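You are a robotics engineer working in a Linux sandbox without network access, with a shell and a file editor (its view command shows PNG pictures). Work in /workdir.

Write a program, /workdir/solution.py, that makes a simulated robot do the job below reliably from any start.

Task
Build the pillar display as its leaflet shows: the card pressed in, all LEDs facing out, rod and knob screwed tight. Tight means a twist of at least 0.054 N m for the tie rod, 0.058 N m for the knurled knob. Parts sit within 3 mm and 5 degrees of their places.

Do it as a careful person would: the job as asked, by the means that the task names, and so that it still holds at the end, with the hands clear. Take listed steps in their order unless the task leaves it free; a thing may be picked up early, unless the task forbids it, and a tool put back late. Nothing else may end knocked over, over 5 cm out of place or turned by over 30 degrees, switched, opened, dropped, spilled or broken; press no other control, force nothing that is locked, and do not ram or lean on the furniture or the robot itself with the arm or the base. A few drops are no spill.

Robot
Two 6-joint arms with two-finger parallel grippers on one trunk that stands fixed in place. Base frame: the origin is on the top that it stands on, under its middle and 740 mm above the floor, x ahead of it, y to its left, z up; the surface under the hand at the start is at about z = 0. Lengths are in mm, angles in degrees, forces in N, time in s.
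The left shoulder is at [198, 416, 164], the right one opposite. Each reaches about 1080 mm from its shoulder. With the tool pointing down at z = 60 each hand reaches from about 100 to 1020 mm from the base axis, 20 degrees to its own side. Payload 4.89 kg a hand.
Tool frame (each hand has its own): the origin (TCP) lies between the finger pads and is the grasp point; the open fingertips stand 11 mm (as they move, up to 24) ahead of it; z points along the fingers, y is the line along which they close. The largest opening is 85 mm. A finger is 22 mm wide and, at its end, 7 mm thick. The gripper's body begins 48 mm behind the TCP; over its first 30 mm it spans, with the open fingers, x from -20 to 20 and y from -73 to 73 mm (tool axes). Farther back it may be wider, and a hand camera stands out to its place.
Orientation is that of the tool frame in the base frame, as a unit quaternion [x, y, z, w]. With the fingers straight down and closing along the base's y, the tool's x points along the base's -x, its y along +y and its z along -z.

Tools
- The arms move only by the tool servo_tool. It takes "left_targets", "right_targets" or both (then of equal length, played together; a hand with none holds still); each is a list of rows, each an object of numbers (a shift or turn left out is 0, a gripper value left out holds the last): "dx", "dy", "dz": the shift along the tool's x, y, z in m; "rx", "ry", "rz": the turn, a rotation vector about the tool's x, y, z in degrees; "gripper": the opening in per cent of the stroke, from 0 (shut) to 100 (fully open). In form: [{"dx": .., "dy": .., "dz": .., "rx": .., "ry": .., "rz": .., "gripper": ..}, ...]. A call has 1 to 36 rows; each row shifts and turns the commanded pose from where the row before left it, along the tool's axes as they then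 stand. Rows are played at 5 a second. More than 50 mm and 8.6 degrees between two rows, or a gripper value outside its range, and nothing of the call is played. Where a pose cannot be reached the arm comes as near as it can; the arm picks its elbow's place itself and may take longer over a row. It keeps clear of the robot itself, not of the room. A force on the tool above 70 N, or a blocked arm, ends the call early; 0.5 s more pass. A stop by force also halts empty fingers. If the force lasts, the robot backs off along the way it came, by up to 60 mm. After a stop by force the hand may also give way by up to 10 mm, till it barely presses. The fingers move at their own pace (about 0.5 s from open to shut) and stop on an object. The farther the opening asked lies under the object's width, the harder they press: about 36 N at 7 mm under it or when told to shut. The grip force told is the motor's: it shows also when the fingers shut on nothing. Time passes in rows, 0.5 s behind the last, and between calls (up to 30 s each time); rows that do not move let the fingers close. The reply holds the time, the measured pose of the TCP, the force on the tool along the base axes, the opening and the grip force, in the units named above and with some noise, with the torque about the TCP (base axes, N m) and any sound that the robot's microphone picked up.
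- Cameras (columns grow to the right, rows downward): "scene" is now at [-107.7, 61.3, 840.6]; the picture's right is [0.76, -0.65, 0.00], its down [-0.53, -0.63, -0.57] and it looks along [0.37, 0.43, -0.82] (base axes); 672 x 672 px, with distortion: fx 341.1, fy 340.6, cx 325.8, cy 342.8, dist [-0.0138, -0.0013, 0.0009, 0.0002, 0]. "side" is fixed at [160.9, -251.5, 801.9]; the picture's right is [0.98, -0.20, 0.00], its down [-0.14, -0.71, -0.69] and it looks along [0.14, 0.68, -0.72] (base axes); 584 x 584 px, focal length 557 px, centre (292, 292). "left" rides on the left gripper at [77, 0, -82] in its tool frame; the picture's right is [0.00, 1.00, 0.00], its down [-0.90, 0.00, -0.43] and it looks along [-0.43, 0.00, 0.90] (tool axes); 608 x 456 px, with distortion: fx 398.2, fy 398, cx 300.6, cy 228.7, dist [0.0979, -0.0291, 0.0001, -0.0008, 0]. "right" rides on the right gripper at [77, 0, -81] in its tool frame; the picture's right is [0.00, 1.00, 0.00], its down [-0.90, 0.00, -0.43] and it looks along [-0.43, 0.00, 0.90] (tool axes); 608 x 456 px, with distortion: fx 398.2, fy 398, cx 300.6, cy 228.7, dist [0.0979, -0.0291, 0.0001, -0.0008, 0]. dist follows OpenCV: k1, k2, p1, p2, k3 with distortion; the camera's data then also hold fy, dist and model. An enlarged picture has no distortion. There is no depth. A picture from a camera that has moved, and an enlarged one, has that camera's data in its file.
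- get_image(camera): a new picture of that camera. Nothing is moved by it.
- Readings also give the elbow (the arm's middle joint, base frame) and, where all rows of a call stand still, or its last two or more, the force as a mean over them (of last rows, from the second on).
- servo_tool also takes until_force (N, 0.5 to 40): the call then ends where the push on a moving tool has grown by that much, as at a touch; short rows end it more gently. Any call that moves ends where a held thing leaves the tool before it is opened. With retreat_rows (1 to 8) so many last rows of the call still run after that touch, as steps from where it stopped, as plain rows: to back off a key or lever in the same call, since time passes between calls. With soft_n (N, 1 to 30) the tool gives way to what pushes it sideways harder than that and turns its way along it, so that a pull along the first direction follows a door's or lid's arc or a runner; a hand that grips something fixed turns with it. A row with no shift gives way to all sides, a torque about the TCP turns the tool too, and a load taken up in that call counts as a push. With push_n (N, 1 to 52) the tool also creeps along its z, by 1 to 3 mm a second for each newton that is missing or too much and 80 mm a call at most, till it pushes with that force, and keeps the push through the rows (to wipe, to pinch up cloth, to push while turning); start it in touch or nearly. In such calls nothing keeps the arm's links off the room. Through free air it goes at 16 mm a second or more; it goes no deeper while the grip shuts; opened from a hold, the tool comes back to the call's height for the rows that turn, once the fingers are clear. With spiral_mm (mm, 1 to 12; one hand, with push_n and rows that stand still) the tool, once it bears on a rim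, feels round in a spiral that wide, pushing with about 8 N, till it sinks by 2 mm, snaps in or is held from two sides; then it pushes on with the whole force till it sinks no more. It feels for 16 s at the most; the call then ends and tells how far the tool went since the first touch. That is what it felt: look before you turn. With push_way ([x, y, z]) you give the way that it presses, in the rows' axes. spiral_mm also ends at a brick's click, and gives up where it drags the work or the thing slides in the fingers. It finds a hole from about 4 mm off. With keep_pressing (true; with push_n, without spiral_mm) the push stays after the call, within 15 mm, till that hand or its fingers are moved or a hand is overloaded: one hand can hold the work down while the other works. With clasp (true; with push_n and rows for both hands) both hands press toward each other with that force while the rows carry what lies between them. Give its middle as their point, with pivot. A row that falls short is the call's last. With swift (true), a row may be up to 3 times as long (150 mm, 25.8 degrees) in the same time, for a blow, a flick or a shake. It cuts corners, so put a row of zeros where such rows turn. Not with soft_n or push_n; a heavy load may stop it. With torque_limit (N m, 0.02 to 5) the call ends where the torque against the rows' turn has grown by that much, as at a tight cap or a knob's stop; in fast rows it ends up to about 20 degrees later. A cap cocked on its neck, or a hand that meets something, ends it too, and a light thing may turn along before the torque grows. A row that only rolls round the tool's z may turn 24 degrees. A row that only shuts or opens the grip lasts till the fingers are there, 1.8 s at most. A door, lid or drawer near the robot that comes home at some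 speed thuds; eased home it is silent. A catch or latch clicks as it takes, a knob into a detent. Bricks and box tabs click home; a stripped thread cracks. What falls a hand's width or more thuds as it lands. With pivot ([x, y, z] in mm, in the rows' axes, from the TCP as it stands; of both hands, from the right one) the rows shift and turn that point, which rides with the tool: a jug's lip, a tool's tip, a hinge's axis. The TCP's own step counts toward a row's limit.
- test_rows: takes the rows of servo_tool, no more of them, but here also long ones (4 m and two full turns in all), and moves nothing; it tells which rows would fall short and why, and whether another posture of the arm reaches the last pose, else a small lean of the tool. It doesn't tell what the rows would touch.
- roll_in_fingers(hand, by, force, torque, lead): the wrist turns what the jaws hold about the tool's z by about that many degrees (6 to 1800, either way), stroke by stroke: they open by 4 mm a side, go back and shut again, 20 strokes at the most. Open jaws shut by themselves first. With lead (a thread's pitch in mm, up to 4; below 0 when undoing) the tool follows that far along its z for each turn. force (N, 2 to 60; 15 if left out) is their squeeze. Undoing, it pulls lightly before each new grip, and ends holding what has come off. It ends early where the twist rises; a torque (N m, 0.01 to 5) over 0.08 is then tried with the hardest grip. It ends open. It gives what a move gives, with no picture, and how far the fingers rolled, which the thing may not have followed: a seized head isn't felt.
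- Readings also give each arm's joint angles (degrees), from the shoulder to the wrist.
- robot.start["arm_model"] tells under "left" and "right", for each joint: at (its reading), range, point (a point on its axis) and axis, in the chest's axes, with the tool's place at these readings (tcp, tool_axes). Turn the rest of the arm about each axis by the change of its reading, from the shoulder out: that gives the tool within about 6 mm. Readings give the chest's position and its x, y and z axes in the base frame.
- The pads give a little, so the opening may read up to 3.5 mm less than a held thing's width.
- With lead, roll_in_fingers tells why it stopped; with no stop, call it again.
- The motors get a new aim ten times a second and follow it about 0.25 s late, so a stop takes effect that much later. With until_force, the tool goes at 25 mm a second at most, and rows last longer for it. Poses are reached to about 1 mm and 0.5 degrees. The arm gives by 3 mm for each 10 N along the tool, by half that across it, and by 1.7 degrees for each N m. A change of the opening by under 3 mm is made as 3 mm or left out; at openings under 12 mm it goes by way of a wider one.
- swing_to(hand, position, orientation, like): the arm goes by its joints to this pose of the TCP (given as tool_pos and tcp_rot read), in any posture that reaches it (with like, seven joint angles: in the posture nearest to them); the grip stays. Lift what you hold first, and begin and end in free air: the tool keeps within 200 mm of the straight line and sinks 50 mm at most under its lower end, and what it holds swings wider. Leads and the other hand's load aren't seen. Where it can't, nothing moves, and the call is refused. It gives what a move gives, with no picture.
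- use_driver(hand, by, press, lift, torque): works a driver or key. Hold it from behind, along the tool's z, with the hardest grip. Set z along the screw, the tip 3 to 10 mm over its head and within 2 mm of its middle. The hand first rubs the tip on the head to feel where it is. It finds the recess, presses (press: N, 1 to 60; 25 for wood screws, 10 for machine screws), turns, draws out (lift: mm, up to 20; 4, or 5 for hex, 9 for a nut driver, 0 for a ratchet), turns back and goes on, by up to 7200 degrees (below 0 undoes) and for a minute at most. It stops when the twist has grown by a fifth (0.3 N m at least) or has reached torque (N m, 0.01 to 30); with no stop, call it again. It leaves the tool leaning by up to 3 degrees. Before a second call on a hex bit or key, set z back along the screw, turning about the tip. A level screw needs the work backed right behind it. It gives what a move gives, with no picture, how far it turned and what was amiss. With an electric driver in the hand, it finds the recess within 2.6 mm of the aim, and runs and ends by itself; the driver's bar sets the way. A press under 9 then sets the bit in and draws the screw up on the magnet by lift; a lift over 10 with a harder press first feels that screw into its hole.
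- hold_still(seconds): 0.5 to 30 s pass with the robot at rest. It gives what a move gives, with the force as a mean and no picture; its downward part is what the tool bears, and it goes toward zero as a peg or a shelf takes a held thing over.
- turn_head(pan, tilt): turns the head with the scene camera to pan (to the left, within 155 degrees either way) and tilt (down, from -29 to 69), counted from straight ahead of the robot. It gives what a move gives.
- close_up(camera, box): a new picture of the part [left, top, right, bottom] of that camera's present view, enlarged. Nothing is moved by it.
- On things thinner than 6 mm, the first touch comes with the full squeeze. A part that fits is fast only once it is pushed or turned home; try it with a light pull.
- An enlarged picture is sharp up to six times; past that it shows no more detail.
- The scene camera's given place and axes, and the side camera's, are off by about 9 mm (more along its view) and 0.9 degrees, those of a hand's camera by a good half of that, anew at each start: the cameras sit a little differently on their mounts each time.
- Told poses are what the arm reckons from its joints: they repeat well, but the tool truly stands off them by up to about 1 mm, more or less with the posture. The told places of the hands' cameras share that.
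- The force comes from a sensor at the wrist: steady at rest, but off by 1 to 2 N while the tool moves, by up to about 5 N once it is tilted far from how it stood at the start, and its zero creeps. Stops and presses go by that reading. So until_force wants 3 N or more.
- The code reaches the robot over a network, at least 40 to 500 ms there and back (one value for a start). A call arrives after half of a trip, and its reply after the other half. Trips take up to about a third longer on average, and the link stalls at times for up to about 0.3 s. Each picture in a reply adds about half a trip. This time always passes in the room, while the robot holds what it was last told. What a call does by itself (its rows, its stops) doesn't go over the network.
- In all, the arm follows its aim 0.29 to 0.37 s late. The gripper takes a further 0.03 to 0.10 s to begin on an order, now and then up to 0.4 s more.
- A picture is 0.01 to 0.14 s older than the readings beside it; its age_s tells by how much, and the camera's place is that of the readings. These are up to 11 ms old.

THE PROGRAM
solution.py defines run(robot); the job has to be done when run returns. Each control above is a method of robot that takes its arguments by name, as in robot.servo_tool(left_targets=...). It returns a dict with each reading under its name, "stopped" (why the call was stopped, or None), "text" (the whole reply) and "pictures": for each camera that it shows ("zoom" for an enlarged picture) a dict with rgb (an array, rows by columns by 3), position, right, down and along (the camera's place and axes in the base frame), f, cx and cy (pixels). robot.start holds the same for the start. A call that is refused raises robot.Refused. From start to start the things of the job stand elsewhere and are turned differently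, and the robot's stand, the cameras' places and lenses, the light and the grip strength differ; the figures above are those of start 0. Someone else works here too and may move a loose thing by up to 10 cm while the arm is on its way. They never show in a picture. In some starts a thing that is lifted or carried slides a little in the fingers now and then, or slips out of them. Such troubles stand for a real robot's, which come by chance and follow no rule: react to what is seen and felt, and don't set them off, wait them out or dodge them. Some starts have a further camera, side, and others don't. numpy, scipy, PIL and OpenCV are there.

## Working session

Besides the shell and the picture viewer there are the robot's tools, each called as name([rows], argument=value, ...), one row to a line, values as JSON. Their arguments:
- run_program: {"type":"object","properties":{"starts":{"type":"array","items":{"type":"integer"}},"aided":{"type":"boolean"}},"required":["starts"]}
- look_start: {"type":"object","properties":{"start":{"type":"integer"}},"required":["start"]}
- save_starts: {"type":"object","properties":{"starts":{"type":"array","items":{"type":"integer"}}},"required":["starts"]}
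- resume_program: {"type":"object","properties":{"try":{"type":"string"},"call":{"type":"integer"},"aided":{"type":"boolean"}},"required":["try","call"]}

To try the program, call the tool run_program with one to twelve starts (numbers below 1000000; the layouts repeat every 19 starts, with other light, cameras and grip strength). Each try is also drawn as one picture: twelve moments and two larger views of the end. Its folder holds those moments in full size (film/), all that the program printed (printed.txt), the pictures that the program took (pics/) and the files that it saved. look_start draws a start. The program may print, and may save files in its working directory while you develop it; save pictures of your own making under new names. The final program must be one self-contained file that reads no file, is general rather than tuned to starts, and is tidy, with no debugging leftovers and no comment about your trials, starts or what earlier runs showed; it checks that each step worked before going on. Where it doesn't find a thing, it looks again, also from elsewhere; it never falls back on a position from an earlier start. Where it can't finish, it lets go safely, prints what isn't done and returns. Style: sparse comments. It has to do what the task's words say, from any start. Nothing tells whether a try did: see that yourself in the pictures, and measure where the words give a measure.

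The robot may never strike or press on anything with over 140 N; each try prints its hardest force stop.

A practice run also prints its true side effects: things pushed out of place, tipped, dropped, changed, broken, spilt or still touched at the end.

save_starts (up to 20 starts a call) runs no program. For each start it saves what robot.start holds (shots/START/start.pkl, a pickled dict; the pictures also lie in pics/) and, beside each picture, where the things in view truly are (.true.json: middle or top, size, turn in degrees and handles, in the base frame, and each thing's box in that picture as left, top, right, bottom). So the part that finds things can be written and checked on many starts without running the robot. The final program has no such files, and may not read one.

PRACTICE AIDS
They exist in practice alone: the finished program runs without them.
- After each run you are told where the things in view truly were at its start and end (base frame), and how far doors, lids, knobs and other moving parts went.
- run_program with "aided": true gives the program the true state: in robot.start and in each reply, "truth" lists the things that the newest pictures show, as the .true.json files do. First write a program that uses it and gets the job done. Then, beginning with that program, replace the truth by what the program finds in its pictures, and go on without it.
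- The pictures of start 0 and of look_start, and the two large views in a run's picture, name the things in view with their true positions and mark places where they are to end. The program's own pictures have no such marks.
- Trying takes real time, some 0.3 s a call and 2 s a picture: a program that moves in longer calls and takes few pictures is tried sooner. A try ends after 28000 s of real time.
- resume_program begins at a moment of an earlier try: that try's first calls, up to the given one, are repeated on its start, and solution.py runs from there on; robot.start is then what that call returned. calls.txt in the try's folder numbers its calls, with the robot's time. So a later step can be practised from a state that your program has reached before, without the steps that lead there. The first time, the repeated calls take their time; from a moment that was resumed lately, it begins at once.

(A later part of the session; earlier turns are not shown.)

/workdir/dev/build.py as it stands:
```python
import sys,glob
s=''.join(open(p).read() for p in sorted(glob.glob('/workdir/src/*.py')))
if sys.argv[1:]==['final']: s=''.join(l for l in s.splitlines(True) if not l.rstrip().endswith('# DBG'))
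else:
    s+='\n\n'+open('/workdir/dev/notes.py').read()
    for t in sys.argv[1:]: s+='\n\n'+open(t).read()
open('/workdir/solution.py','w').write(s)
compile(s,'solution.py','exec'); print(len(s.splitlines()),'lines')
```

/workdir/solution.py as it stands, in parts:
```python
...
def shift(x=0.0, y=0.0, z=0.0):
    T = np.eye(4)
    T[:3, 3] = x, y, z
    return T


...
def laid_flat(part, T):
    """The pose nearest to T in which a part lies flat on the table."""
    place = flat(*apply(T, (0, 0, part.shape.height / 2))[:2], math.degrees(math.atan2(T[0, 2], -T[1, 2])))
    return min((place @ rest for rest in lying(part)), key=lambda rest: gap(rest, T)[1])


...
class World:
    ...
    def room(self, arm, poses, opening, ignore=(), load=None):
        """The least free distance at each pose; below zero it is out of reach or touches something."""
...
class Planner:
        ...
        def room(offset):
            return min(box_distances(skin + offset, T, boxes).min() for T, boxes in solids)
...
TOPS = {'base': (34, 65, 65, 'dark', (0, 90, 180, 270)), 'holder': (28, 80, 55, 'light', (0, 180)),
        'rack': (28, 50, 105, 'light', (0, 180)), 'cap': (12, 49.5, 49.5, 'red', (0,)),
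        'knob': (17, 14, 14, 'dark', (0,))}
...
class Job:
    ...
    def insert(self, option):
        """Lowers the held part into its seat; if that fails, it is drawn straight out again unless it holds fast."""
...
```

```bash
cd /workdir; cat src/c_plan.py
```

```text
# ---------------------------------------------------------------- choosing grasps

SPARE, LOOSE = 18.0, 8.0  # the opening over a part's width when taking it and when letting go
FIRST_TURN = range(0, 151, 15)  # the steps of the turn that starts a thread


class Grasp:
    """Where the tool is in a part's frame."""

    def __init__(self, yaw, tilt, height, width, aside=0.0, cost=0.0, y=0.0):
        self.G = shift(0, y, height) @ turn(z=yaw) @ shift(aside) @ DOWN @ turn(y=tilt) @ shift(z=-PAD)
        self.width, self.edgewise = width, width > 35
        self.cost = cost + (tilt / 15) ** 2 + abs(aside) / 10


def above(floor, tilt):
    """The grasp's height at which the lower corner of a tilted finger is at floor."""
    t = math.radians(abs(tilt))
    return floor + 12.5 * math.cos(t) + 11 * math.sin(t)


def grasps(kind, to_seat=True):
    halves, quarters, eighths = (0, 180), range(0, 360, 90), range(0, 360, 45)
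    if kind == 'card':
        return [Grasp(a, t, h, 7, math.copysign(s, t), (h - 46) / 4 + s / 3) for a in halves
                for t in (0, 8, -8, 16, -16, 22, -22, 32, -32) for h in (46, 52) for s in (0, 9)]
    if kind == 'rod':
        return [Grasp(a, 0, 108, 12) for a in eighths]
    if kind == 'post':
        return [Grasp(a, t, 121, 15) for a in quarters for t in (0, 15, -15, 28, -28, 42)]
    if kind == 'module':
        return [Grasp(a, t, 106, 13, math.copysign(s, t), 3 * (t > 0), 0.5) for a in halves
                for t in (-16, -22, 22, -32, 32, -42, 42) for s in (4, 10)]
    if kind == 'cap':
        return [Grasp(a, t, above(13.5, t), 34) for a in quarters for t in (0, 14, -14, 28, -28, 42, -42)]
    if kind == 'knob':
        return [Grasp(a, t, above(2, t), 28) for a in eighths for t in ((0,) if to_seat else (0, 20, -20, 38, -38))]
    return [Grasp(a, t, above(35.5, t), 9, y=17) for a in halves for t in (0, 15, -15, 30, -30, 42)]


def slanted_grasps(kind, across):
    """Grasps for a part that lies or leans, closing along its y or, if across, along its x.

    The fingers come slantwise over its top end and may have to stop short of what it lies on.
    """
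    width, half, heights = {
        'card': ((7, 20, (48, 40, 58)), (40, 3.5, (44, 36, 24))), 'rod': ((12, 6, (108, 90, 70, 45)),) * 2,
        'post': ((15, 7.5, (121, 100, 80, 60, 35)),) * 2, 'module': ((13, 33, (104, 85)), (66, 6.5, (100, 80, 60, 40))),
        'cap': ((34, 17, (30,)),) * 2, 'knob': ((28, 14, (19, 9, -2)),) * 2}[kind][across]
    found, tilts = [], (25, 35, 45, 55, 65, 78, 90, 115, 135, 155)
    for yaw, tilt, (rank, height) in itertools.product((0, 180), tilts, enumerate(heights)):
        cos, sin = np.abs(turn(z=tilt)[:2, 0])
        short = (fingertip(width) - PAD) * sin + 11 * cos - half + 0.6
        over = SHAPES[kind].height - height if tilt < 90 else height
        if over * cos > 55 and over * sin < 45:
            continue
        for aside, s in itertools.product({max(short, 0, half - 14), max(0, half - 14), max(short, half - 3)}, (1, -1)):
            found.append(Grasp(yaw + 90 * across, s * tilt, height, width, s * aside, 3 * rank + aside / 2))
    return found


def table_seats(spots, rests):
    return [flat(*spot, a) @ rest for spot in spots for a in range(0, 360, 45) for rest in rests]


def stroke_of(part, parent):
    """How far a part is lowered into its place on a parent, or on the table."""
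    return 0 if parent is None else STROKE[part.kind] if parent.kind == 'base' else 24


class Option:
    """An arm and a grasp that take a part to a seat on a parent, or to a place on the table."""

    def __init__(self, cost, part, arm, grasp, parent, seat):
        self.cost, self.part, self.arm, self.grasp, self.parent, self.seat = cost, part, arm, grasp, parent, seat
        self.stroke = stroke_of(part, parent)
        self.rim = self.stroke - 1  # the least height at which the part has stood beside its seat

    @property
    def target(self):
        return self.seat if self.parent is None else self.parent.T @ self.seat


def rises(top):
    return sorted({0, 15, 30, 45, 60, top})


def crowding(room):
    return np.where(room < 0, np.inf, np.maximum(8 - room, 0) ** 2 / 12)


def cheapest(options):
    return min(filter(None, options), key=lambda o: o.cost, default=None)


class Planner:
    def __init__(self, world):
        self.world = world

    def rate(self, arm, strokes, opening, ignore=(), load=None):
        """The cost of each stroke (a list of poses); infinite where it cannot be made."""
        T = np.array(strokes)
        config, cost = arm.config(T), np.full(len(T), np.inf)
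        low, high = self.world.swing(arm, ignore)
        live = (config[..., 0].min(1) >= low) & (config[..., 0].max(1) <= high)
        room = np.full(len(T), np.inf)
        for some in np.array_split(T, [1], axis=1):
            if live.any() and some.size:
                rooms = self.world.room(arm, some[live], opening, ignore, load).reshape(live.sum(), -1)
                room[live] = np.minimum(room[live], rooms.min(1))
                live &= room >= 0
        reach, roll = config[live, 0, 1], config[live, 0, 5]
        cost[live] = crowding(room[live]) + (roll / 2.2) ** 2 + np.maximum(np.abs(reach - 450) - 200, 0) / 60
        for S in self.world.shunned[arm]:
            cost += 8 * (norm((T - S)[..., :3, :] * (200, 200, 200, 1)).max(-1) < 25).any(1)
        return cost

    def seating(self, part, arm, grasp, parent, seats, extra=0.0):
        """The best of the seats for a part in this grasp, or None."""
        frame, stroke = np.eye(4) if parent is None else parent.T, stroke_of(part, parent)
        G = inv(part.local) if part.parent is arm else grasp.G
        strokes = [[raised(frame @ S @ G, h) for h in rises(stroke + HOVER)] for S in seats]
        if part.shape.rounds and parent and parent.kind == 'base':
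            strokes = [poses + [frame @ S @ turn(z=-a) @ G for a in FIRST_TURN] for poses, S in zip(strokes, seats)]
        costs = extra + self.rate(arm, strokes, grasp.width + LOOSE, [part])
        if costs.min() < np.inf:
            under, load = [part, parent] + (self.world.on(parent) if parent else []), part_balls(part.shape, inv(G))
            costs += crowding(self.world.room(arm, [s[2] for s in strokes], grasp.width, under, load))
        if costs.min() < np.inf:
            return Option(costs.min(), part, arm, grasp, parent, seats[costs.argmin()])

    def picks(self, part, *sets):
        """The ways to take a part by any of these sets of grasps, as (cost, arm, grasp), the cheapest first."""
        found, top = [], stroke_of(part, part.parent) + part.sunk + HOVER
        sets = [[g for g in choices if abs((part.T @ g.G)[2, 1]) < 0.7] for choices in sets]
        for arm, choices in itertools.product(self.world.arms, filter(None, sets)):
            def rate(heights, opening):
                return self.rate(arm, [[part.drawn(g.G, h) for h in heights] for g in choices], opening, [part])
            opening = min(choices[0].width + SPARE, 85)
            costs = rate(rises(top), opening)
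            choices, costs = [g for g, c in zip(choices, costs) if c < np.inf], costs[costs < np.inf]
            if choices and part.astray:
                costs += rate([1], choices[0].width)
            if choices and part.parent is None:
                costs += 8 * np.isinf(rate((85, 110, 140), opening))
            found += [(c + g.cost + 4 * (not arm.calibrated), arm, g) for c, g in zip(costs, choices) if c < np.inf]
        return sorted(found, key=lambda pick: pick[0])

    def all_picks(self, part):
        sets = [grasps(part.kind, False)] if part.upright else []
        return self.picks(part, *sets, *[slanted_grasps(part.kind, across) for across in (0, 1) if part.astray])

    def best(self, part, picks, parent, seats, extra=0.0):
        """The best way to take a part by one of the picks and bring it to one of the seats, or None."""
        best = None
        for cost, arm, grasp in picks:
            if best and cost + 0.5 >= best.cost:
                break
            best = cheapest([best, self.seating(part, arm, grasp, parent, seats, cost + extra)])
        return best

    def inset(self, T):
        """How near a place is to a shoulder; what stands there is in the way, so it goes first and comes last."""
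        return max(0.0, 330 - min(norm(T[:2, 3] - arm.foot[:2]) for arm in self.world.arms))

    def open_seats(self, part, base):
        """The base, its free seats for a part, and what each costs."""
        taken = [t.local[:3, 3] for t in self.world.on(base, part.kind)]
        seats = [S @ turn(z=a) for S in SEATS[part.kind] if all(norm(S[:3, 3] - p) > 10 for p in taken)
                 for a in TURNS[part.kind]]
        extra = np.array([self.inset(base.T @ S) / 5 for S in seats])
        return base, seats, extra - extra.min()

    def to_base(self, part, base):
        if part.upright:
            return self.best(part, self.picks(part, grasps(part.kind)), *self.open_seats(part, base))

    def next_move(self, kind, base):
        """The best way to bring a part of this kind to the base, or None."""
        parts = [t for t in self.world.things if t.kind == kind and t.parent is not base]
        parts = [t for t in parts if t.astray] or parts
        for part in sorted(parts, key=lambda t: (t.parent is not None, -self.inset(t.T), t.T[0, 3])):
            option = self.to_base(part, base)
            if option:
                return option

    def relay(self, part, spots, onward, rests=(np.eye(4),)):
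        """A way to set a part down at one of the spots, from where onward finds a way on."""
        kept = part.local
        picks = [pick for pick in self.all_picks(part) if any((rest @ pick[2].G)[2, 2] < -0.3 for rest in rests)]
        for spot in spots:
            seats = table_seats([spot], rests)
            while seats and (option := self.best(part, picks, None, seats)):
                part.local = option.seat
                good, part.local = onward(), kept
                if good:
                    return option
                seats = [S for S in seats if S is not option.seat]

    def rescue(self, part, base, spots):
        """A way to bring a stray part, turned round if need be, to the base, its holder or upright onto the table."""
        kept, kind, (parent, seat) = part.local, part.kind, part.home
        ways = [kept] + [kept @ turn(z=180)] * (kind == 'card')
        ways += [kept @ end_for_end(part)] if kind in ('post', 'module') and kept[2, 2] < 0.5 else []
        for part.local in ways:
            picks = self.all_picks(part)
            option = picks and (
                kind in ('card', 'post') and self.best(part, picks, *self.open_seats(part, base))
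                or parent and self.best(part, picks, parent, [seat @ turn(z=a) for a in TURNS[kind]])
                or kind not in ('card', 'rod') and self.relay(part, spots, lambda: self.to_base(part, base)))
            if option:
                return option
        part.local = kept

    def behind(self, part, bearing):
        """Places for the shut fingers from which to push a stray part on a bearing, as (arm, pose), the best first."""
        poses, costs, way = [], [], turn(z=bearing)[:3, 0]
        for f in (0.5, 0.3, 0.7, 0.1, 0.9)[:5 if part.shape.height > 100 else 3]:
            x, y, z = apply(part.T, (0, 0, f * part.shape.height))
            for yaw, tilt, side in itertools.product(range(0, 360, 45), (0, 20, -20, 38, -38), (0, 20, -20)):
                T = flat(x, y, bearing + yaw, max(z - 2, 1.5)) @ DOWN @ turn(x=side) @ turn(y=tilt)
                if (way @ T[:3, :2] * T[2, :2]).max() < 0.08:  # the lowest corner leads, so as not to ride up
                    poses.append(T @ shift(11 * np.sign(tilt), -7 * np.sign(side), -fingertip(0)))
                    costs.append((abs(tilt) + abs(side)) / 10 + 30 * abs(f - 0.5) + 2 * (yaw % 90 > 0))
        poses, backs = np.array(poses), np.outer(np.arange(110), way)
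        tips = carried(poses, hand_balls(0)[hand_balls(0)[:, 2] > 0])[:, None]
        gaps = box_distances(tips[..., :3] - backs[:, None], *part.solid) - tips[..., 3]
        poses[:, :3, 3] -= backs[(gaps.min(-1) > 2).argmax(1)]
        strokes = [[raised(T, h) for h in (0, 15, 40)] for T in poses]
        found = [(cost + 4 * (not arm.calibrated), arm, T) for arm in self.world.arms
                 for cost, T in zip(costs + self.rate(arm, strokes, 0), poses) if cost < np.inf]
        return [place[1:] for place in sorted(found, key=lambda place: place[0])[:20]]

    def pushes(self, part, visited):
        """Ways to push a stray part into the open, as (arm, tool pose, offset, where it ends), the best first."""
        skin = part.skin()
        solids = self.world.solids([part]) + [(shift(*arm.foot), box(90, 90, 0, 200)[None]) for arm in self.world.arms]
        solids.append((np.eye(4), np.array([box(10, 3000, 0, 200), box(110, 75, 0, 200)])))

        def room(offset):
            return min(box_distances(skin + offset, T, boxes).min() for T, boxes in solids)
        ways, places, lengthwise = [], {}, math.degrees(math.atan2(part.T[1, 2], part.T[0, 2]))
        for distance, bearing in itertools.product((25, 50, 85, 130), lengthwise + np.arange(0, 360, 15)):
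            offset = distance * turn(z=bearing)[:3, 0]
            if (min(room(f * offset) for f in (0.2, 0.4, 0.6, 0.8, 1)) > min(room(0), 4) - 1.5
                    and all(norm(part.T[:3, 3] + offset - T[:3, 3]) > 15 for T in visited)):
                ways.append((0.25 * distance - min(room(offset), 45), bearing, offset))
        for _, bearing, offset in sorted(ways, key=lambda way: way[0]):
            if bearing not in places:
                places[bearing] = self.behind(part, bearing)
            for arm, T in places[bearing]:
                stroke = [shift(*f * offset) @ T for f in (1, 0.25, 0.5, 0.75)] + [shift(*offset + 40 * UP) @ T]
                if self.rate(arm, [stroke], 0, [part])[0] < np.inf:
                    moved = shift(*offset) @ part.T
                    yield arm, T, offset, laid_flat(part, moved) if room(offset) > 4 and part.kind not in TOPS else moved
                    break

    def away(self, rack, part):
        """Offsets that take the rack away from a stray part beside it, and not up to the robot, the best first."""
        def room(points, offset=(0, 0)):
            return box_distances(points - np.r_[offset, 0], *rack.solid).min()
        skin, feet = part.skin(), np.array([arm.foot for arm in self.world.arms] + [(0, 0, 0)])
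        if room(skin) > 30 or room(skin.mean(0) * (1, 1, 0)) < 1:
            return []
        offsets = sorted((45 * turn(z=a)[:2, 0] for a in range(0, 360, 30)), key=lambda offset: -room(skin, offset))
        return [o for o in offsets if room(skin, o) > room(skin) + 20 and room(feet, o) > min(room(feet), 110)]

    def drag(self, thing, offset):
        """A way to slide the base by its card slot, or the rack by a module, or None."""
        riders = self.world.on(thing)
        goal = shift(*offset) @ thing.T
        rim = np.array([e[0] + f * (e[1] - e[0]) for e in thing.shape.edges[:4] for f in np.arange(0, 1, 0.1)])
        rim = np.c_[rim[:, :2], np.full(len(rim), 9.0), np.full(len(rim), 1.0)]
        before, after = (self.world.ball_room(np.c_[apply(T, rim[:, :3]), rim[:, 3]][None], [thing] + riders)[0]
                         for T in (thing.T, goal))
        if after < min(before, 6) or (thing.kind == 'base' and riders):
            return None
        handles = [thing] if thing.kind == 'base' else sorted(riders, key=lambda t: self.inset(t.T))
        for handle in handles:
            choices, options = grasps(handle.kind), []
            for arm in self.world.arms:
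                here = [handle.T @ g.G for g in choices]
                costs = self.rate(arm, [[T, raised(T, 36)] for T in here], choices[0].width + SPARE, [handle])
                kept, thing.local = thing.local, goal
                costs += self.rate(arm, [[shift(*offset, h) @ T for h in (0, 36)] for T in here],
                                   choices[0].width + LOOSE, [handle])
                thing.local = kept
                costs += 4 * (not arm.calibrated)
                options += [Option(c + g.cost, handle, arm, g, None, shift(*offset) @ handle.T)
                            for c, g in zip(costs, choices) if c < np.inf]
            if options:
                return cheapest(options)

    def rehearse(self, base, kinds):
        """How many parts of these kinds can be brought to the base in turn; a part on the table may be relayed."""
        things, arms = self.world.things, self.world.arms
        kept, count = ([(t.parent, t.local) for t in things], [arm.T for arm in arms]), 0
        self.world.margin += 3
        for kind in kinds:
            if kind in ('cap', 'knob'):
                ghost = Thing(kind, base.T @ SEATS[kind][0])
                option = self.to_base(ghost, base)
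                ghost = [t for t in things if t.kind == kind]
            else:
                option = self.next_move(kind, base)
                ghost = [option.part] if option else []
            if option is None:
                break
            for part in ghost:
                part.attach(base, option.target)
            option.arm.T, count = option.target @ option.grasp.G, count + 1
        self.world.margin -= 3
        for thing, (parent, local) in zip(things, kept[0]):
            thing.parent, thing.local = parent, local
        for arm, T in zip(arms, kept[1]):
            arm.T = T
        return count

    def make_room(self, base, rack, kinds):
        """The least offsets of the rack and the base with which the arms get at all seats and parts."""
        foot = min((arm.foot for arm in self.world.arms), key=lambda p: norm(base.T[:3, 3] - p))
        along = rack.T[:2, 1] * np.sign(rack.T[:2, 1] @ (rack.T[:3, 3] - foot)[:2])
        bearing = math.degrees(math.atan2(*(base.T[:3, 3] - foot)[1::-1]))
        outward = [d * turn(z=bearing + a)[:2, 0] for d in (15, 30, 44) for a in (0, 35, -35, 65, -65)]
        still = [np.zeros(2)]
        pairs = itertools.product(still + [d * along for d in range(15, 106, 15) if self.drag(rack, d * along)],
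                                  still + outward)
        kept, best = (rack.local, base.local), (-1, None)
        for pair in sorted(pairs, key=lambda p: norm(p[0]) + 2.5 * norm(p[1])):
            rack.local, base.local = shift(*pair[0]) @ kept[0], kept[1]
            if pair[1].any() and not self.drag(base, pair[1]):
                continue
            base.local = shift(*pair[1]) @ kept[1]
            best = max(best, (self.rehearse(base, kinds), pair), key=lambda b: b[0])
            if best[0] == len(kinds):
                break
        rack.local, base.local = kept
        return best[1]
```

```bash
cd /workdir; grep " slide \| room \|INJECT\|dropped" runs/059_start1021/log.txt | cut -c1-190 | head -40; ls runs/059_start1021; echo; grep "INJECT\|dropped\|found" runs/059_start1013/log.txt | cut -c1-150
```

```text
121 room [0. 0.] [0. 0.]
144 INJECT drop card [284. 189. 272.]
147 dropped card [283.6  193.86 214.39]
632 INJECT drop post [198.  98. 346.]
635 dropped post [197.67 100.69 213.16]
770 INJECT drop post [225. 125. 276.]
773 dropped post [224.28 125.14 142.59]
877 INJECT drop module [156. -88. 328.]
880 dropped module [163.13 -95.2  210.87]
970 slide rack [ 22.5  -38.97] [ 23.4 -39.5]
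calls.txt
dbg
errs.txt
film
film.png
log.txt
pics
printed.txt
solution.py
trace.txt

196 INJECT drop card [345. 451. 203.]
200 dropped card [341.91 455.48 145.52]
251 found card None True 0 [334.41 461.1   37.06  85.52 -29.33 -32.67] 
635 INJECT drop post [412. 499. 200.]
638 dropped post [412.19 499.13  67.48]
691 found post None True 20 [411.9  499.45   0.19  -0.07  -0.13 135.14] 
846 INJECT drop post [349. 563. 202.]
850 dropped post [347.01 561.48  68.58]
903 found post None True 0 [391.67 688.72  35.63  89.   -17.43 -18.31] 
1022 INJECT drop module [297. 309. 389.]
1026 dropped module [262.32 304.33 277.04]
1097 found module None True 0 [317.77 178.79  10.97 -64.84 -32.53  22.06] 
1316 found module base False 0 [376.99 480.17  34.95   0.     0.   126.91] 
1408 INJECT drop module [367. 297. 401.]
1412 dropped module [366.45 283.67 283.88]
1474 found module None True 0 [317.62 263.41  40.53  99.54  -5.74  -3.72] 
1587 found module None True 0 [ 204.96  720.44    0.06    0.25   -0.08 -134.39] 
1677 INJECT drop module [353. 376. 331.]
1681 dropped module [347.48 389.28 213.62]
1735 found module None True 0 [473.52 447.87  24.54  -9.03 -96.48  65.34] 
1833 found module None True 0 [383.13 362.39   6.5  -82.69  42.06 -42.06] 
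1921 found module None True 0 [399.66 372.86   6.5  -82.14  43.58 -43.58] 
2018 found module None True 0 [188.51 658.75   6.5  -90.    -0.54   0.54] 
2115 found module None True 0 [209.47 722.16  -0.18   0.06  -0.17  45.23] 
```

```bash
cd /workdir; python3 dev/build.py final; python3 dev/unused.py; wc solution.py; python3 dev/build.py; wc solution.py; cat dev/chk.py
```

```text
2816 lines
unused def run
default only odd_lines count
default only knob_poses count
default only likely_poses count
default only persist attempts
[756]
  2816  18777 146516 solution.py
2909 lines
  2909  19357 153731 solution.py
import sys,glob,re
for d in sorted(glob.glob(f'/workdir/runs/{sys.argv[1]}*')):
    print('==',d.split('/')[-1])
    L=open(d+'/log.txt').read().splitlines(); prev=''
    for l in L:
        w=l.split(); k=w[1]; nums=lambda s:[float(x) for x in re.findall(r'-?\d+\.?\d*',s)]
        B=re.findall(r'\[([^\]]*)\]',l); s=re.search(r' s=([\d.]+)',l); s=float(s.group(1)) if s else 1
        T=re.search(r'TRUE \[([^\]]*)\] tilt (\d+)',l); bad=T and (max(map(abs,nums(T.group(1))))>3.0 or int(T.group(2))>3)
        show= k in('trouble','dropped','room','far','near','found','slide','INJECT','STOP','CRASH','pin2') and not (k=='room' and '[0. 0.] [0. 0.]' in l) \
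          or k=='survey' and min(nums(l)[-5:])<0.86 or k=='eye' and float(w[-1])>0.3 or k=='look' and s<0.55 or k in('seated','pin') and (s<0.42 or bad) and not (k=='pin' and '-0.' in w[3]) \
          or k=='hand' and (w[3]=='2' or bad) or k=='over' and '[0 0]' not in l and '[0 0]' in prev or k=='card' and w[2] in ('25','38') or k=='leaflet' and 'None' in l \
          or k=='choose' and w[5]!='base' or k=='pull' and float(w[-1])<3 or k=='there' and s<0.35 or k=='seize' and w[3]=='True'
        if k=='over': prev=l
        if k=='trouble' and 'injected' in l or k=='dropped' and 'INJECT' in last: show=False
        last=l
        if show:
            l=re.sub(r' n=\d+ s=[\d.]+ \[[^\]]*\]','',l) if k in('hand',) else re.sub(r'(s=[\d.]+) \[[^\]]*\]',r'\1',l)
            l=re.sub(r'(\d\.\d)\d+',r'\1',l) if k in('hand','found','pin','pin2','over','seize') else l
            print(re.sub(r'\[ ','[',re.sub(r' +',' ',l))[:130])
    print('rolls',[int(float(re.search(r'([\d.]+) \[',l).group(1))) for l in L if ' roll ' in l],'locates',sum(' locate ' in l for l in L),'hops',sum(' over ' in l and '[0 0]' not in l for l in L),'end',L[-1][:40])
```

```bash
cd /workdir; python3 dev/build.py final >/dev/null; sed -n 756p solution.py; cat dev/unused.py; grep -n "def odd_lines\|def knob_poses\|def likely_poses\|def persist" -A6 solution.py | head -60
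```

```text
                    yield arm, T, offset, laid_flat(part, moved) if room(offset) > 4 and part.kind not in TOPS else moved
import ast,collections,builtins,sys
s=open('/workdir/solution.py').read(); t=ast.parse(s)
use=collections.Counter()
for n in ast.walk(t):
    if isinstance(n,ast.Name) and isinstance(n.ctx,ast.Load): use[n.id]+=1
    if isinstance(n,ast.Attribute) and isinstance(n.ctx,ast.Load): use[n.attr]+=1
for n in ast.walk(t):
    if isinstance(n,(ast.FunctionDef,ast.ClassDef)) and not use[n.name] and not n.name.startswith('__'): print('unused def',n.name)
    if isinstance(n,ast.Attribute) and isinstance(n.ctx,ast.Store) and not use[n.attr]: print('unused attr',n.attr,n.lineno)
    if isinstance(n,ast.alias) and not use[n.asname or n.name]: print('unused import',n.name)
    if isinstance(n,ast.FunctionDef):
        loads={m.id for m in ast.walk(n) if isinstance(m,ast.Name) and isinstance(m.ctx,ast.Load)}
        st={m.id for m in ast.walk(n) if isinstance(m,ast.Name) and isinstance(m.ctx,ast.Store)}|{a.arg for a in n.args.args}
        for x in st-loads-{'_','self'}: print('unused local',n.name,x)
for n in t.body:
    if isinstance(n,ast.Assign):
        for m in ast.walk(n.targets[0]):
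            if isinstance(m,ast.Name) and not use[m.id]: print('unused global',m.id)
# undefined names
import symtable
g={x.get_name() for x in symtable.symtable(s,'s','exec').get_symbols() if x.is_assigned() or x.is_imported() or x.is_namespace()}
def walk(tb):
    for x in tb.get_symbols():
        if x.is_global() and x.is_referenced() and x.get_name() not in g and not hasattr(builtins,x.get_name()): print('UNDEFINED',tb.get_name(),x.get_name())
    for c in tb.get_children(): walk(c)
walk(symtable.symtable(s,'s','exec'))
# defaults never overridden
calls=collections.defaultdict(list)
for n in ast.walk(t):
    if isinstance(n,ast.Call):
        f=n.func; calls[f.id if isinstance(f,ast.Name) else getattr(f,'attr',None)].append(n)
for c in [t]+[n for n in t.body if isinstance(n,ast.ClassDef)]:
    for n in c.body:
        if isinstance(n,ast.FunctionDef) and n.args.defaults:
            A=[a.arg for a in n.args.args if a.arg!='self']; name=c.name if n.name=='__init__' else n.name
            for i,a in list(enumerate(A))[len(A)-len(n.args.defaults):]:
                if not any(len(k.args)>i or any(isinstance(x,ast.Starred) for x in k.args) or any(w.arg==a for w in k.keywords) for k in calls[name]): print('default only',name,a)
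print([i+1 for i,l in enumerate(s.splitlines()) if len(l)>120 or l!=l.rstrip()])
1389:    def odd_lines(self, count=50):
1390-        """The clearest lines that belong to none of the things."""
1391-        lines, chosen = self.lines(), []
1392-        if not len(lines):
1393-            return []
1394-        points = lines[:, :1] + np.linspace(0.05, 0.95, 10)[:, None] * (lines[:, 1:] - lines[:, :1])
1395-        score = self.edge_strength(points, unit(lines[:, 1:] - lines[:, :1]), 1.25)
--
1421:    def knob_poses(self, count=5):
1422-        """Likely poses of the knob, standing or lying, on the table and on top of the things."""
1423-        def poses_at(spots, yaws):
1424-            ways = [np.eye(4)] + [flat(0, 0, a, 13.6) @ turn(y=90) @ shift(z=-8.5) for a in yaws]
1425-            poses = np.repeat(np.array(ways)[None], len(spots), 0)
1426-            poses[..., :3, 3] += spots[:, None]
1427-            return poses.reshape(-1, 4, 4)
--
1479:    def likely_poses(self, count=24):
1480-        """Poses that lay the part's edges along odd lines, the likeliest first."""
1481-        poses = np.concatenate([hooked(self.kind, line) for line in self.odd_lines()] + [np.zeros((0, 4, 4))])
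1482-        poses, chosen = poses[self.resting(poses)], []
1483-        if not len(poses):
1484-            return []
1485-        score = self.colour_score(poses)
--
2777:    def persist(self, action, attempts=6):
2778-        for attempt in range(attempts):
2779-            try:
2780-                return action()
2781-            except Trouble as trouble:
2782-                if attempt == attempts - 1 or isinstance(trouble, Hopeless) or any(arm.held for arm in self.world.arms):
2783-                    raise
```

```bash
cd /workdir; python3 - <<'E'
import sys; sys.path.insert(0,'dev'); from ed import *
sub('c', """                    moved = shift(*offset) @ part.T
                    yield arm, T, offset, laid_flat(part, moved) if room(offset) > 4 and part.kind not in TOPS else moved
""", """                    moved, topples = shift(*offset) @ part.T, room(offset) > 4 and part.kind not in TOPS
                    yield arm, T, offset, laid_flat(part, moved) if topples else moved
""")
E
python3 dev/build.py final; python3 dev/unused.py; cp solution.py /tmp/final_060.py; cp -r src /tmp/src_060; python3 dev/build.py
```

```text
2816 lines
unused def run
default only odd_lines count
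default only knob_poses count
default only likely_poses count
default only persist attempts
[]
2909 lines
```

run_program(starts=[151,152,153,154,155,156])

```text
start 151: the program ran to its end; ended at 1030 s after 371 calls; force stops 0; side effects: none; picture: runs/060_start151/film.png
truly, at the start (base frame, mm): pillar base middle [390.0, 468.0, 21.0], turned 73.0 degrees; corner post middle [422.0, 743.0, 75.0], turned -106.0 degrees; corner post middle [407.0, 690.0, 75.0], turned -106.0 degrees; corner post middle [483.0, 726.0, 75.0], turned -106.0 degrees; corner post middle [469.0, 673.0, 75.0], turned -106.0 degrees; narrow led module middle [253.0, 302.0, 64.0], turned -93.0 degrees; narrow led module middle [307.0, 299.0, 64.0], turned -93.0 degrees; narrow led module middle [361.0, 296.0, 64.0], turned -93.0 degrees; narrow led module middle [415.0, 293.0, 64.0], turned -93.0 degrees; pillar cap middle [374.0, 116.0, 13.0], turned 78.0 degrees; player card middle [454.0, 619.0, 34.0], turned -106.0 degrees; tie rod middle [390.0, 639.0, 83.0], turned -106.0 degrees; knurled knob middle [222.0, 97.0, 9.0], turned 0.0 degrees; carrying handle middle [471.0, -70.0, 26.0], turned -90.0 degrees; side lock middle [409.0, -38.0, 16.0], turned -90.0 degrees; lock holder middle [435.0, -70.0, 7.0], turned -90.0 degrees
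truly, at the end (base frame, mm): pillar base middle [390.0, 468.0, 21.0], turned 73.0 degrees; corner post middle [437.0, 494.0, 85.0], turned -16.0 degrees; corner post middle [416.0, 422.0, 85.0], turned -107.0 degrees; corner post middle [343.0, 443.0, 85.0], turned -106.0 degrees; corner post middle [365.0, 515.0, 85.0], turned -107.0 degrees; narrow led module middle [401.0, 505.0, 94.0], turned 163.0 degrees; narrow led module middle [426.0, 458.0, 94.0], turned 74.0 degrees; narrow led module middle [379.0, 432.0, 94.0], turned -16.0 degrees; narrow led module middle [353.0, 480.0, 94.0], turned -106.0 degrees; pillar cap middle [391.0, 468.0, 161.0], turned 164.0 degrees; player card middle [374.0, 473.0, 65.0], turned 74.0 degrees; tie rod middle [390.0, 468.0, 105.0], turned -149.0 degrees; knurled knob middle [390.0, 468.0, 183.0], turned 43.0 degrees; pillar leaflet middle [624.0, 490.0, 133.0], turned -90.0 degrees; module holder middle [334.0, 297.0, 14.0], turned -93.0 degrees; post holder middle [438.0, 681.0, 14.0], turned -105.0 degrees
The pillar display is built.

start 152: the program ran to its end; ended at 1168 s after 413 calls; force stops 0; side effects: none; picture: runs/060_start152/film.png
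truly, at the start (base frame, mm): pillar base middle [269.0, 458.0, 21.0], turned 47.0 degrees; corner post middle [273.0, 703.0, 75.0], turned -74.0 degrees; corner post middle [288.0, 650.0, 75.0], turned -74.0 degrees; corner post middle [335.0, 721.0, 75.0], turned -74.0 degrees; corner post middle [350.0, 668.0, 75.0], turned -74.0 degrees; narrow led module middle [289.0, 300.0, 64.0], turned -90.0 degrees; narrow led module middle [343.0, 300.0, 64.0], turned -90.0 degrees; narrow led module middle [397.0, 300.0, 64.0], turned -90.0 degrees; narrow led module middle [451.0, 300.0, 64.0], turned -90.0 degrees; pillar cap middle [218.0, 150.0, 13.0], turned -179.0 degrees; player card middle [365.0, 615.0, 34.0], turned -74.0 degrees; tie rod middle [300.0, 598.0, 83.0], turned -74.0 degrees; knurled knob middle [321.0, 165.0, 9.0], turned -33.0 degrees; side lock middle [409.0, -38.0, 16.0], turned -90.0 degrees; carrying handle middle [471.0, -70.0, 26.0], turned -90.0 degrees; magnet foot middle [312.0, -14.0, 18.0], turned -90.0 degrees
truly, at the end (base frame, mm): pillar base middle [308.0, 454.0, 21.0], turned 41.0 degrees; corner post middle [311.0, 506.0, 85.0], turned -139.0 degrees; corner post middle [361.0, 450.0, 85.0], turned -139.0 degrees; corner post middle [305.0, 401.0, 85.0], turned -138.0 degrees; corner post middle [255.0, 457.0, 85.0], turned -137.0 degrees; narrow led module middle [336.0, 478.0, 94.0], turned 131.0 degrees; narrow led module middle [333.0, 425.0, 94.0], turned 42.0 degrees; narrow led module middle [282.0, 482.0, 94.0], turned -139.0 degrees; narrow led module middle [280.0, 429.0, 94.0], turned -49.0 degrees; pillar cap middle [308.0, 454.0, 161.0], turned -139.0 degrees; player card middle [297.0, 467.0, 65.0],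 turned 41.0 degrees; tie rod middle [308.0, 454.0, 105.0], turned -89.0 degrees; knurled knob middle [308.0, 454.0, 182.0], turned 10.0 degrees; module holder middle [370.0, 300.0, 14.0], turned -90.0 degrees; post holder middle [319.0, 659.0, 14.0], turned -74.0 degrees; pillar leaflet middle [613.0, 476.0, 133.0], turned -89.0 degrees
Trying again: the module does not go in.
Trying again: the cap stands otherwise than it was thought to.
Trying again: the cap left the fingers.
The pillar display is built.

start 153: the program ran to its end; ended at 1094 s after 382 calls; force stops 0; side effects: none; picture: runs/060_start153/film.png
truly, at the start (base frame, mm): pillar base middle [257.0, -7.0, 21.0], turned -76.0 degrees; corner post middle [175.0, 256.0, 75.0], turned -70.0 degrees; corner post middle [194.0, 205.0, 75.0], turned -70.0 degrees; corner post middle [236.0, 278.0, 75.0], turned -70.0 degrees; corner post middle [254.0, 226.0, 75.0], turned -70.0 degrees; narrow led module middle [242.0, -229.0, 64.0], turned -88.0 degrees; narrow led module middle [296.0, -227.0, 64.0], turned -88.0 degrees; narrow led module middle [350.0, -225.0, 64.0], turned -88.0 degrees; narrow led module middle [404.0, -223.0, 64.0], turned -88.0 degrees; pillar cap middle [208.0, -375.0, 13.0], turned -81.0 degrees; player card middle [273.0, 174.0, 34.0], turned -70.0 degrees; tie rod middle [209.0, 154.0, 83.0], turned -71.0 degrees; knurled knob middle [120.0, -109.0, 9.0], turned 37.0 degrees; pillar leaflet middle [562.0, 93.0, 133.0], turned -87.0 degrees; carrying handle middle [421.0, -570.0, 26.0], turned -90.0 degrees; side lock middle [359.0, -538.0, 16.0], turned -90.0 degrees
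truly, at the end (base frame, mm): pillar base middle [257.0, -8.0, 21.0], turned -76.0 degrees; corner post middle [303.0, -35.0, 85.0], turned -165.0 degrees; corner post middle [212.0, 20.0, 85.0], turned -166.0 degrees; corner post middle [230.0, -53.0, 85.0], turned -166.0 degrees; corner post middle [285.0, 38.0, 85.0], turned 14.0 degrees; narrow led module middle [267.0, -44.0, 94.0], turned 14.0 degrees; narrow led module middle [248.0, 29.0, 94.0], turned -167.0 degrees; narrow led module middle [220.0, -17.0, 94.0], turned -76.0 degrees; narrow led module middle [294.0, 1.0, 94.0], turned 104.0 degrees; pillar cap middle [258.0, -8.0, 161.0], turned -76.0 degrees; player card middle [274.0, -4.0, 65.0], turned -76.0 degrees; tie rod middle [257.0, -8.0, 105.0], turned -71.0 degrees; knurled knob middle [257.0, -8.0, 183.0], turned -14.0 degrees; post holder middle [224.0, 215.0, 14.0], turned -70.0 degrees; module holder middle [323.0, -226.0, 14.0], turned -88.0 degrees; pillar leaflet middle [562.0, 93.0, 133.0], turned -87.0 degrees
The pillar display is built.

start 154: the program ran to its end; ended at 1146 s after 375 calls; force stops 0; side effects: none; picture: runs/060_start154/film.png
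truly, at the start (base frame, mm): pillar base middle [356.0, -71.0, 21.0], turned 153.0 degrees; corner post middle [326.0, 226.0, 75.0], turned -102.0 degrees; corner post middle [315.0, 172.0, 75.0], turned -102.0 degrees; corner post middle [389.0, 212.0, 75.0], turned -102.0 degrees; corner post middle [378.0, 158.0, 75.0], turned -102.0 degrees; narrow led module middle [310.0, -230.0, 64.0], turned -99.0 degrees; narrow led module middle [363.0, -239.0, 64.0], turned -99.0 degrees; narrow led module middle [416.0, -248.0, 64.0], turned -99.0 degrees; narrow led module middle [470.0, -256.0, 64.0], turned -99.0 degrees; pillar cap middle [489.0, -412.0, 13.0], turned 26.0 degrees; player card middle [367.0, 105.0, 34.0], turned -102.0 degrees; tie rod middle [301.0, 120.0, 83.0], turned -102.0 degrees; knurled knob middle [169.0, -167.0, 9.0], turned -170.0 degrees; pillar leaflet middle [627.0, -54.0, 133.0], turned -90.0 degrees; carrying handle middle [471.0, -620.0, 26.0], turned -90.0 degrees; lock holder middle [435.0, -620.0, 7.0], turned -90.0 degrees
truly, at the end (base frame, mm): pillar base middle [355.0, -70.0, 21.0], turned 154.0 degrees; corner post middle [305.0, -87.0, 85.0], turned -116.0 degrees; corner post middle [338.0, -20.0, 85.0], turned -116.0 degrees; corner post middle [373.0, -120.0, 85.0], turned -116.0 degrees; corner post middle [406.0, -53.0, 85.0], turned -116.0 degrees; narrow led module middle [390.0, -87.0, 94.0], turned 65.0 degrees; narrow led module middle [322.0, -53.0, 94.0], turned -117.0 degrees; narrow led module middle [373.0, -36.0, 94.0], turned 153.0 degrees; narrow led module middle [339.0, -104.0, 94.0], turned -26.0 degrees; pillar cap middle [356.0, -70.0, 161.0], turned 64.0 degrees; player card middle [347.0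, -85.0, 65.0], turned 153.0 degrees; tie rod middle [355.0, -70.0, 105.0], turned -114.0 degrees; knurled knob middle [355.0, -70.0, 183.0], turned 174.0 degrees; module holder middle [390.0, -243.0, 14.0], turned -99.0 degrees; pillar leaflet middle [627.0, -54.0, 133.0], turned -90.0 degrees; post holder middle [346.0, 165.0, 14.0], turned -102.0 degrees
Trying again: the rack stands otherwise than it was thought to.
Trying again: the cap stands otherwise than it was thought to.
Trying again: the cap left the fingers.
Trying again: the knob stands otherwise than it was thought to.
The pillar display is built.

start 155: the program ran to its end; ended at 1054 s after 358 calls; force stops 0; side effects: none; picture: runs/060_start155/film.png
truly, at the start (base frame, mm): pillar base middle [235.0, 230.0, 21.0], turned 69.0 degrees; corner post middle [395.0, 384.0, 75.0], turned -92.0 degrees; corner post middle [393.0, 329.0, 75.0], turned -92.0 degrees; corner post middle [459.0, 382.0, 75.0], turned -92.0 degrees; corner post middle [457.0, 327.0, 75.0], turned -92.0 degrees; narrow led module middle [299.0, -5.0, 64.0], turned -84.0 degrees; narrow led module middle [353.0, 1.0, 64.0], turned -84.0 degrees; narrow led module middle [407.0, 7.0, 64.0], turned -84.0 degrees; narrow led module middle [461.0, 12.0, 64.0], turned -84.0 degrees; pillar cap middle [157.0, -116.0, 13.0], turned 13.0 degrees; player card middle [456.0, 272.0, 34.0], turned -92.0 degrees; tie rod middle [388.0, 276.0, 83.0], turned -92.0 degrees; knurled knob middle [361.0, -285.0, 9.0], turned 105.0 degrees; pillar leaflet middle [611.0, 151.0, 133.0], turned -89.0 degrees; post holder middle [425.0, 328.0, 14.0], turned -92.0 degrees; module holder middle [380.0, 4.0, 14.0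], turned -84.0 degrees
truly, at the end (base frame, mm): pillar base middle [235.0, 230.0, 21.0], turned 69.0 degrees; corner post middle [284.0, 252.0, 85.0], turned -111.0 degrees; corner post middle [256.0, 182.0, 85.0], turned -111.0 degrees; corner post middle [214.0, 279.0, 85.0], turned -112.0 degrees; corner post middle [186.0, 209.0, 85.0], turned -111.0 degrees; narrow led module middle [271.0, 217.0, 94.0], turned 68.0 degrees; narrow led module middle [221.0, 195.0, 94.0], turned -21.0 degrees; narrow led module middle [249.0, 265.0, 94.0], turned 158.0 degrees; narrow led module middle [200.0, 244.0, 94.0], turned -111.0 degrees; pillar cap middle [235.0, 230.0, 161.0], turned 69.0 degrees; player card middle [219.0, 237.0, 65.0], turned 68.0 degrees; tie rod middle [235.0, 230.0, 105.0], turned -150.0 degrees; knurled knob middle [235.0, 230.0, 183.0], turned 145.0 degrees; post holder middle [426.0, 328.0, 14.0], turned -91.0 degrees; module holder middle [380.0, 4.0, 14.0], turned -84.0 degrees; pillar leaflet middle [611.0, 151.0, 133.0], turned -89.0 degrees
The pillar display is built.

start 156: the program ran to its end; ended at 1069 s after 332 calls; force stops 0; side effects: none; picture: runs/060_start156/film.png
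truly, at the start (base frame, mm): pillar base middle [349.0, 54.0, 21.0], turned -154.0 degrees; corner post middle [224.0, 328.0, 75.0], turned -91.0 degrees; corner post middle [223.0, 273.0, 75.0], turned -91.0 degrees; corner post middle [288.0, 327.0, 75.0], turned -91.0 degrees; corner post middle [287.0, 272.0, 75.0], turned -91.0 degrees; narrow led module middle [237.0, -103.0, 64.0], turned -92.0 degrees; narrow led module middle [291.0, -105.0, 64.0], turned -92.0 degrees; narrow led module middle [345.0, -107.0, 64.0], turned -92.0 degrees; narrow led module middle [399.0, -108.0, 64.0], turned -92.0 degrees; pillar cap middle [135.0, -257.0, 13.0], turned 144.0 degrees; player card middle [286.0, 217.0, 34.0], turned -91.0 degrees; tie rod middle [219.0, 220.0, 83.0], turned -91.0 degrees; knurled knob middle [178.0, -4.0, 9.0], turned -139.0 degrees; pillar leaflet middle [570.0, 154.0, 133.0], turned -88.0 degrees; post holder middle [255.0, 273.0, 14.0], turned -91.0 degrees; module holder middle [318.0, -106.0, 14.0], turned -92.0 degrees
truly, at the end (base frame, mm): pillar base middle [349.0, 54.0, 21.0], turned -154.0 degrees; corner post middle [332.0, 3.0, 85.0], turned -153.0 degrees; corner post middle [399.0, 37.0, 85.0], turned -155.0 degrees; corner post middle [299.0, 71.0, 85.0], turned -154.0 degrees; corner post middle [366.0, 104.0, 85.0], turned -154.0 degrees; narrow led module middle [315.0, 37.0, 94.0], turned -64.0 degrees; narrow led module middle [383.0, 70.0, 94.0], turned 116.0 degrees; narrow led module middle [365.0, 20.0, 94.0], turned 26.0 degrees; narrow led module middle [333.0, 87.0, 94.0], turned -154.0 degrees; pillar cap middle [349.0, 54.0, 161.0], turned -154.0 degrees; tie rod middle [349.0, 54.0, 105.0], turned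 -60.0 degrees; knurled knob middle [349.0, 54.0, 183.0], turned -142.0 degrees; module holder middle [318.0, -106.0, 14.0], turned -92.0 degrees; pillar leaflet middle [570.0, 154.0, 133.0], turned -88.0 degrees; post holder middle [255.0, 273.0, 14.0], turned -91.0 degrees
Trying again: the rack stands otherwise than it was thought to.
The pillar display is built.
```

```bash
cd /workdir; python3 dev/chk.py 060 2>&1 | tail -70; grep -v " spot \| cal \| orient \| eye " runs/060_start152/log.txt | grep -n "cap" | cut -c1-170; grep -v " spot \| cal \| orient \| eye " runs/060_start154/log.txt | grep -n "cap" | cut -c1-170
```

```text
== 060_start151
688 hand module 2 [-0.4 0. 0.6 -0. 0.0 -0. ] #76
833 pull -0.29 -0.14999999999999997
rolls [900, 900, 209, 1, 900, 900, 229, 0] locates 0 hops 21 end 1025 roll the twist at the wrist rose to
== 060_start152
91 survey 20 [760. 1080. -910.] base 0.84 holder 1.10 rack 1.21 cap 1.31 knob 1.20
139 room [0. 0.] [29.51 5.42]
165 slide base [29.51 5.42] [29.5 5.5]
172 room [0. 0.] [13.58 -6.37]
195 slide base [13.58 -6.37] [13.7 -6.5]
273 hand rod 2 [-0.9 0.9 0.7 0.4 0.4 0. ] #24
805 trouble the module does not go in
810 hand module 2 [-19.3 -0. 1.3 0. 9.5 -0. ] #89
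838 trouble the cap stands otherwise than it was thought to
855 dropped cap [218.21 149.88 161.95]
858 trouble the cap left the fingers
877 far cap [218. 150.] 0.79 0.79 0.79 #96
900 near cap 0.77 #97
900 found cap None False 0 [220.7 151.5 0. 0. 0. 92.4 ] 
932 hand cap 2 [0.0 0.0 -2.0 -0.2 -0.2 0.0] #103
rolls [900, 900, 202, 1, 900, 900, 227, 8] locates 1 hops 14 end 1163 roll the twist at the wrist rose to
== 060_start153
576 hand module 2 [0.3 0. 0.3 -0. -0.2 -0. ] #52
766 hand module 2 [0.1 0. -0.0 -0. -0.0 0. ] #77
877 pull -0.71 0.0
898 pull -0.89 -0.21999999999999997
rolls [900, 900, 191, 1, 900, 900, 213, 1] locates 0 hops 22 end 1089 roll the twist at the wrist rose to
== 060_start154
121 trouble the rack stands otherwise than it was thought to
465 hand post 2 [0.2 0. -2.0 -0. -0.1 -0. ] #33
759 trouble the cap stands otherwise than it was thought to
779 dropped cap [490.75 -305.36 220.93]
783 trouble the cap left the fingers
800 far cap [491. -305.] 0.83 0.83 0.83 #86
824 near cap 0.75 #87
824 found cap None False 0 [492.0 -365.5 0. 0. 0. -59.6] 
907 eye left 4 [-2.47 3.66 0.8 -0.09 0.06 -0.1 -0.35 -0.04 -0.79 -0.14] 0.40
907 eye left 5 [-2.86 3.6 0.66 -0.13 0.25 -0.67 -0.02 -0.38 -0.44 0.61] 0.31
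907 eye left 5 [-2.87 3.59 0.66 -0.13 0.25 -0.67 -0. 0. -0.45 0. ] 0.31
924 trouble the knob stands otherwise than it was thought to
rolls [900, 900, 192, 1, 900, 900, 223, 0] locates 0 hops 12 end 1141 roll the twist at the wrist rose to
== 060_start155
586 hand module 2 [-5.0 0. -6.5 -0. 2.7 0. ] #57
649 hand module 2 [2.0 -0. -2.5 -0. -1.2 -0. ] #68
709 hand module 2 [3.5 0. -6.2 -0. -2.2 0. ] #77
755 hand module 2 [3.6 0. -3.0 -0. -2.1 -0. ] #86
rolls [900, 900, 203, 1, 900, 900, 213, 1] locates 0 hops 12 end 1050 roll the twist at the wrist rose to
== 060_start156
140 trouble the rack stands otherwise than it was thought to
231 hand rod 2 [0.9 0.9 0.2 0.4 -0.4 -0. ] #18
rolls [900, 900, 202, 1, 900, 900, 223, 1] locates 0 hops 12 end 1064 roll the twist at the wrist rose to
1:91 survey 20 [ 760. 1080. -910.] base 0.84 holder 1.10 rack 1.21 cap 1.31 knob 1.20
150:830 choose cap left 0.7 base [  0.   0. 148.] 34 0
151:838 look cap 0.84 n=162 s=0.88 [ -1.19 -16.38   0.75   0.     0.     0.01] #92
152:838 trouble the cap stands otherwise than it was thought to
153:838 choose cap left 0.7 base [  0.   0. 148.] 34 0
154:841 look cap 0.91 n=162 s=0.92 [0.12 0.04 0.02 0.   0.   0.01] #93
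155:845 pin cap 0.00 [-0.31 -0.28  0.6  -0.01  0.02 -0.01]  n=160 s=0.87 [-0.31 -0.28  0.6  -0.01  0.02 -0.01] #94
156:851 seize cap False 34.0 [ 0.44 -0.42  0.57  0.01  0.13  0.08] [-0.36  0.91  1.63]
157:853 hand cap 1 [-0.14 -0.01  0.02 -0.07 -0.11 -0.1 ]  n=143 s=0.00 [0. 0. 0. 0. 0. 0.] #95
158:855 dropped cap [218.21 149.88 161.95]
159:858 trouble the cap left the fingers
161:877 far cap [218. 150.] 0.79 0.79 0.79 #96
162:900 near cap 0.77  #97
163:900 found cap None False 0 [220.7  151.58   0.     0.     0.    92.4 ] 
164:900 choose cap left 0.7 base [  0.   0. 148.] 34 0
165:911 look cap 0.89 n=160 s=0.91 [ 0.2  -0.09  0.75  0.    0.    0.01] #98
166:915 pin cap 0.00 [-0.05  0.29 -0.1  -0.04 -0.02  0.02]  n=157 s=0.88 [-0.05  0.29 -0.1  -0.04 -0.02  0.02] #99
167:922 seize cap False 34.0 [ 0.14  0.01 -0.35 -0.02 -0.04 -0.02] [-0.26  0.35  1.31]
168:924 hand cap 1 [ 0.01  0.14 -0.12  0.02  0.06  0.01]  n=140 s=0.00 [0. 0. 0. 0. 0. 0.] #100
170:930 hand cap 1 [ 0.06  0.06 -2.06 -0.25 -0.24  0.05]  n=141 s=0.00 [0. 0. 0. 0. 0. 0.] #102
171:932 hand cap 2 [ 0.07  0.05 -2.02 -0.29 -0.29  0.07]  n=141 s=0.00 [0. 0. 0. 0. 0. 0.] #103
172:938 over cap [0. 0.] [ 0.47  0.33 40.34  0.08 -0.13  0.08]
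173:942 touch cap True [ 0.39 -0.38  0.04 -0.21 -0.26  0.08] [ 0.4 -0.3  0.3] 
175:945 seated cap  n=136 s=0.96 [ 0.27 -0.34 -0.5   0.04 -0.01 -0.  ] #105
1:84 survey 20 [  730.   510. -1480.] base 1.31 holder 1.12 rack 1.13 cap 1.13 knob 1.19
130:752 choose cap right 0.2 base [  0.   0. 148.] 34 0
131:759 look cap 0.80 n=158 s=0.83 [14.69 -5.66 -0.14  0.    0.    0.42] #82
132:759 trouble the cap stands otherwise than it was thought to
133:759 choose cap right 0.2 base [  0.   0. 148.] 34 0
134:762 look cap 0.85 n=158 s=0.88 [-0.01  0.13  0.13  0.    0.   -0.02] #83
135:767 pin cap 0.00 [ 0.01 -0.12 -0.06  0.04  0.16 -0.02]  n=164 s=0.86 [ 0.01 -0.12 -0.06  0.04  0.16 -0.02] #84
136:774 seize cap False 34.0 [ 0.19 -0.28  0.13 -0.37  0.08  0.05] [-0.98 -0.28 -0.17]
137:776 hand cap 1 [ 0.07  0.34  0.16  0.48 -0.13 -0.12]  n=145 s=0.00 [0. 0. 0. 0. 0. 0.] #85
138:779 dropped cap [ 490.75 -305.36  220.93]
139:783 trouble the cap left the fingers
140:800 far cap [ 491. -305.] 0.83 0.83 0.83 #86
141:824 near cap 0.75  #87
142:824 found cap None False 0 [ 492.06 -365.5     0.      0.      0.    -59.67] 
143:824 choose cap right 0.2 base [  0.   0. 148.] 34 0
144:836 look cap 0.85 n=160 s=0.88 [-0.49  0.19 -0.    0.    0.   -0.01] #88
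145:841 pin cap 0.00 [ 0.43 -0.15  0.05 -0.12  0.07 -0.01]  n=163 s=0.86 [ 0.43 -0.15  0.05 -0.12  0.07 -0.01] #89
146:847 seize cap False 34.0 [-0.12 -0.11 -0.45  0.15  0.18 -0.04] [-0.3 -0.7  0.3]
147:850 hand cap 1 [-0.1  -0.09  0.08 -0.    0.1   0.05]  n=145 s=0.00 [0. 0. 0. 0. 0. 0.] #90
149:856 hand cap 1 [-0.02  0.13 -0.07 -0.01 -0.12 -0.16]  n=145 s=0.00 [0. 0. 0. 0. 0. 0.] #92
150:862 over cap [0. 0.] [ 0.62  0.48 40.52 -0.07  0.17  0.21]
151:866 touch cap True [ 0.53  0.66 -0.98 -0.07  0.17  0.21] [-0.4 -0.7  0.1] 
153:870 seated cap  n=140 s=0.95 [ 0.52  0.68 -0.71 -0.12  0.08  0.16] #94
```

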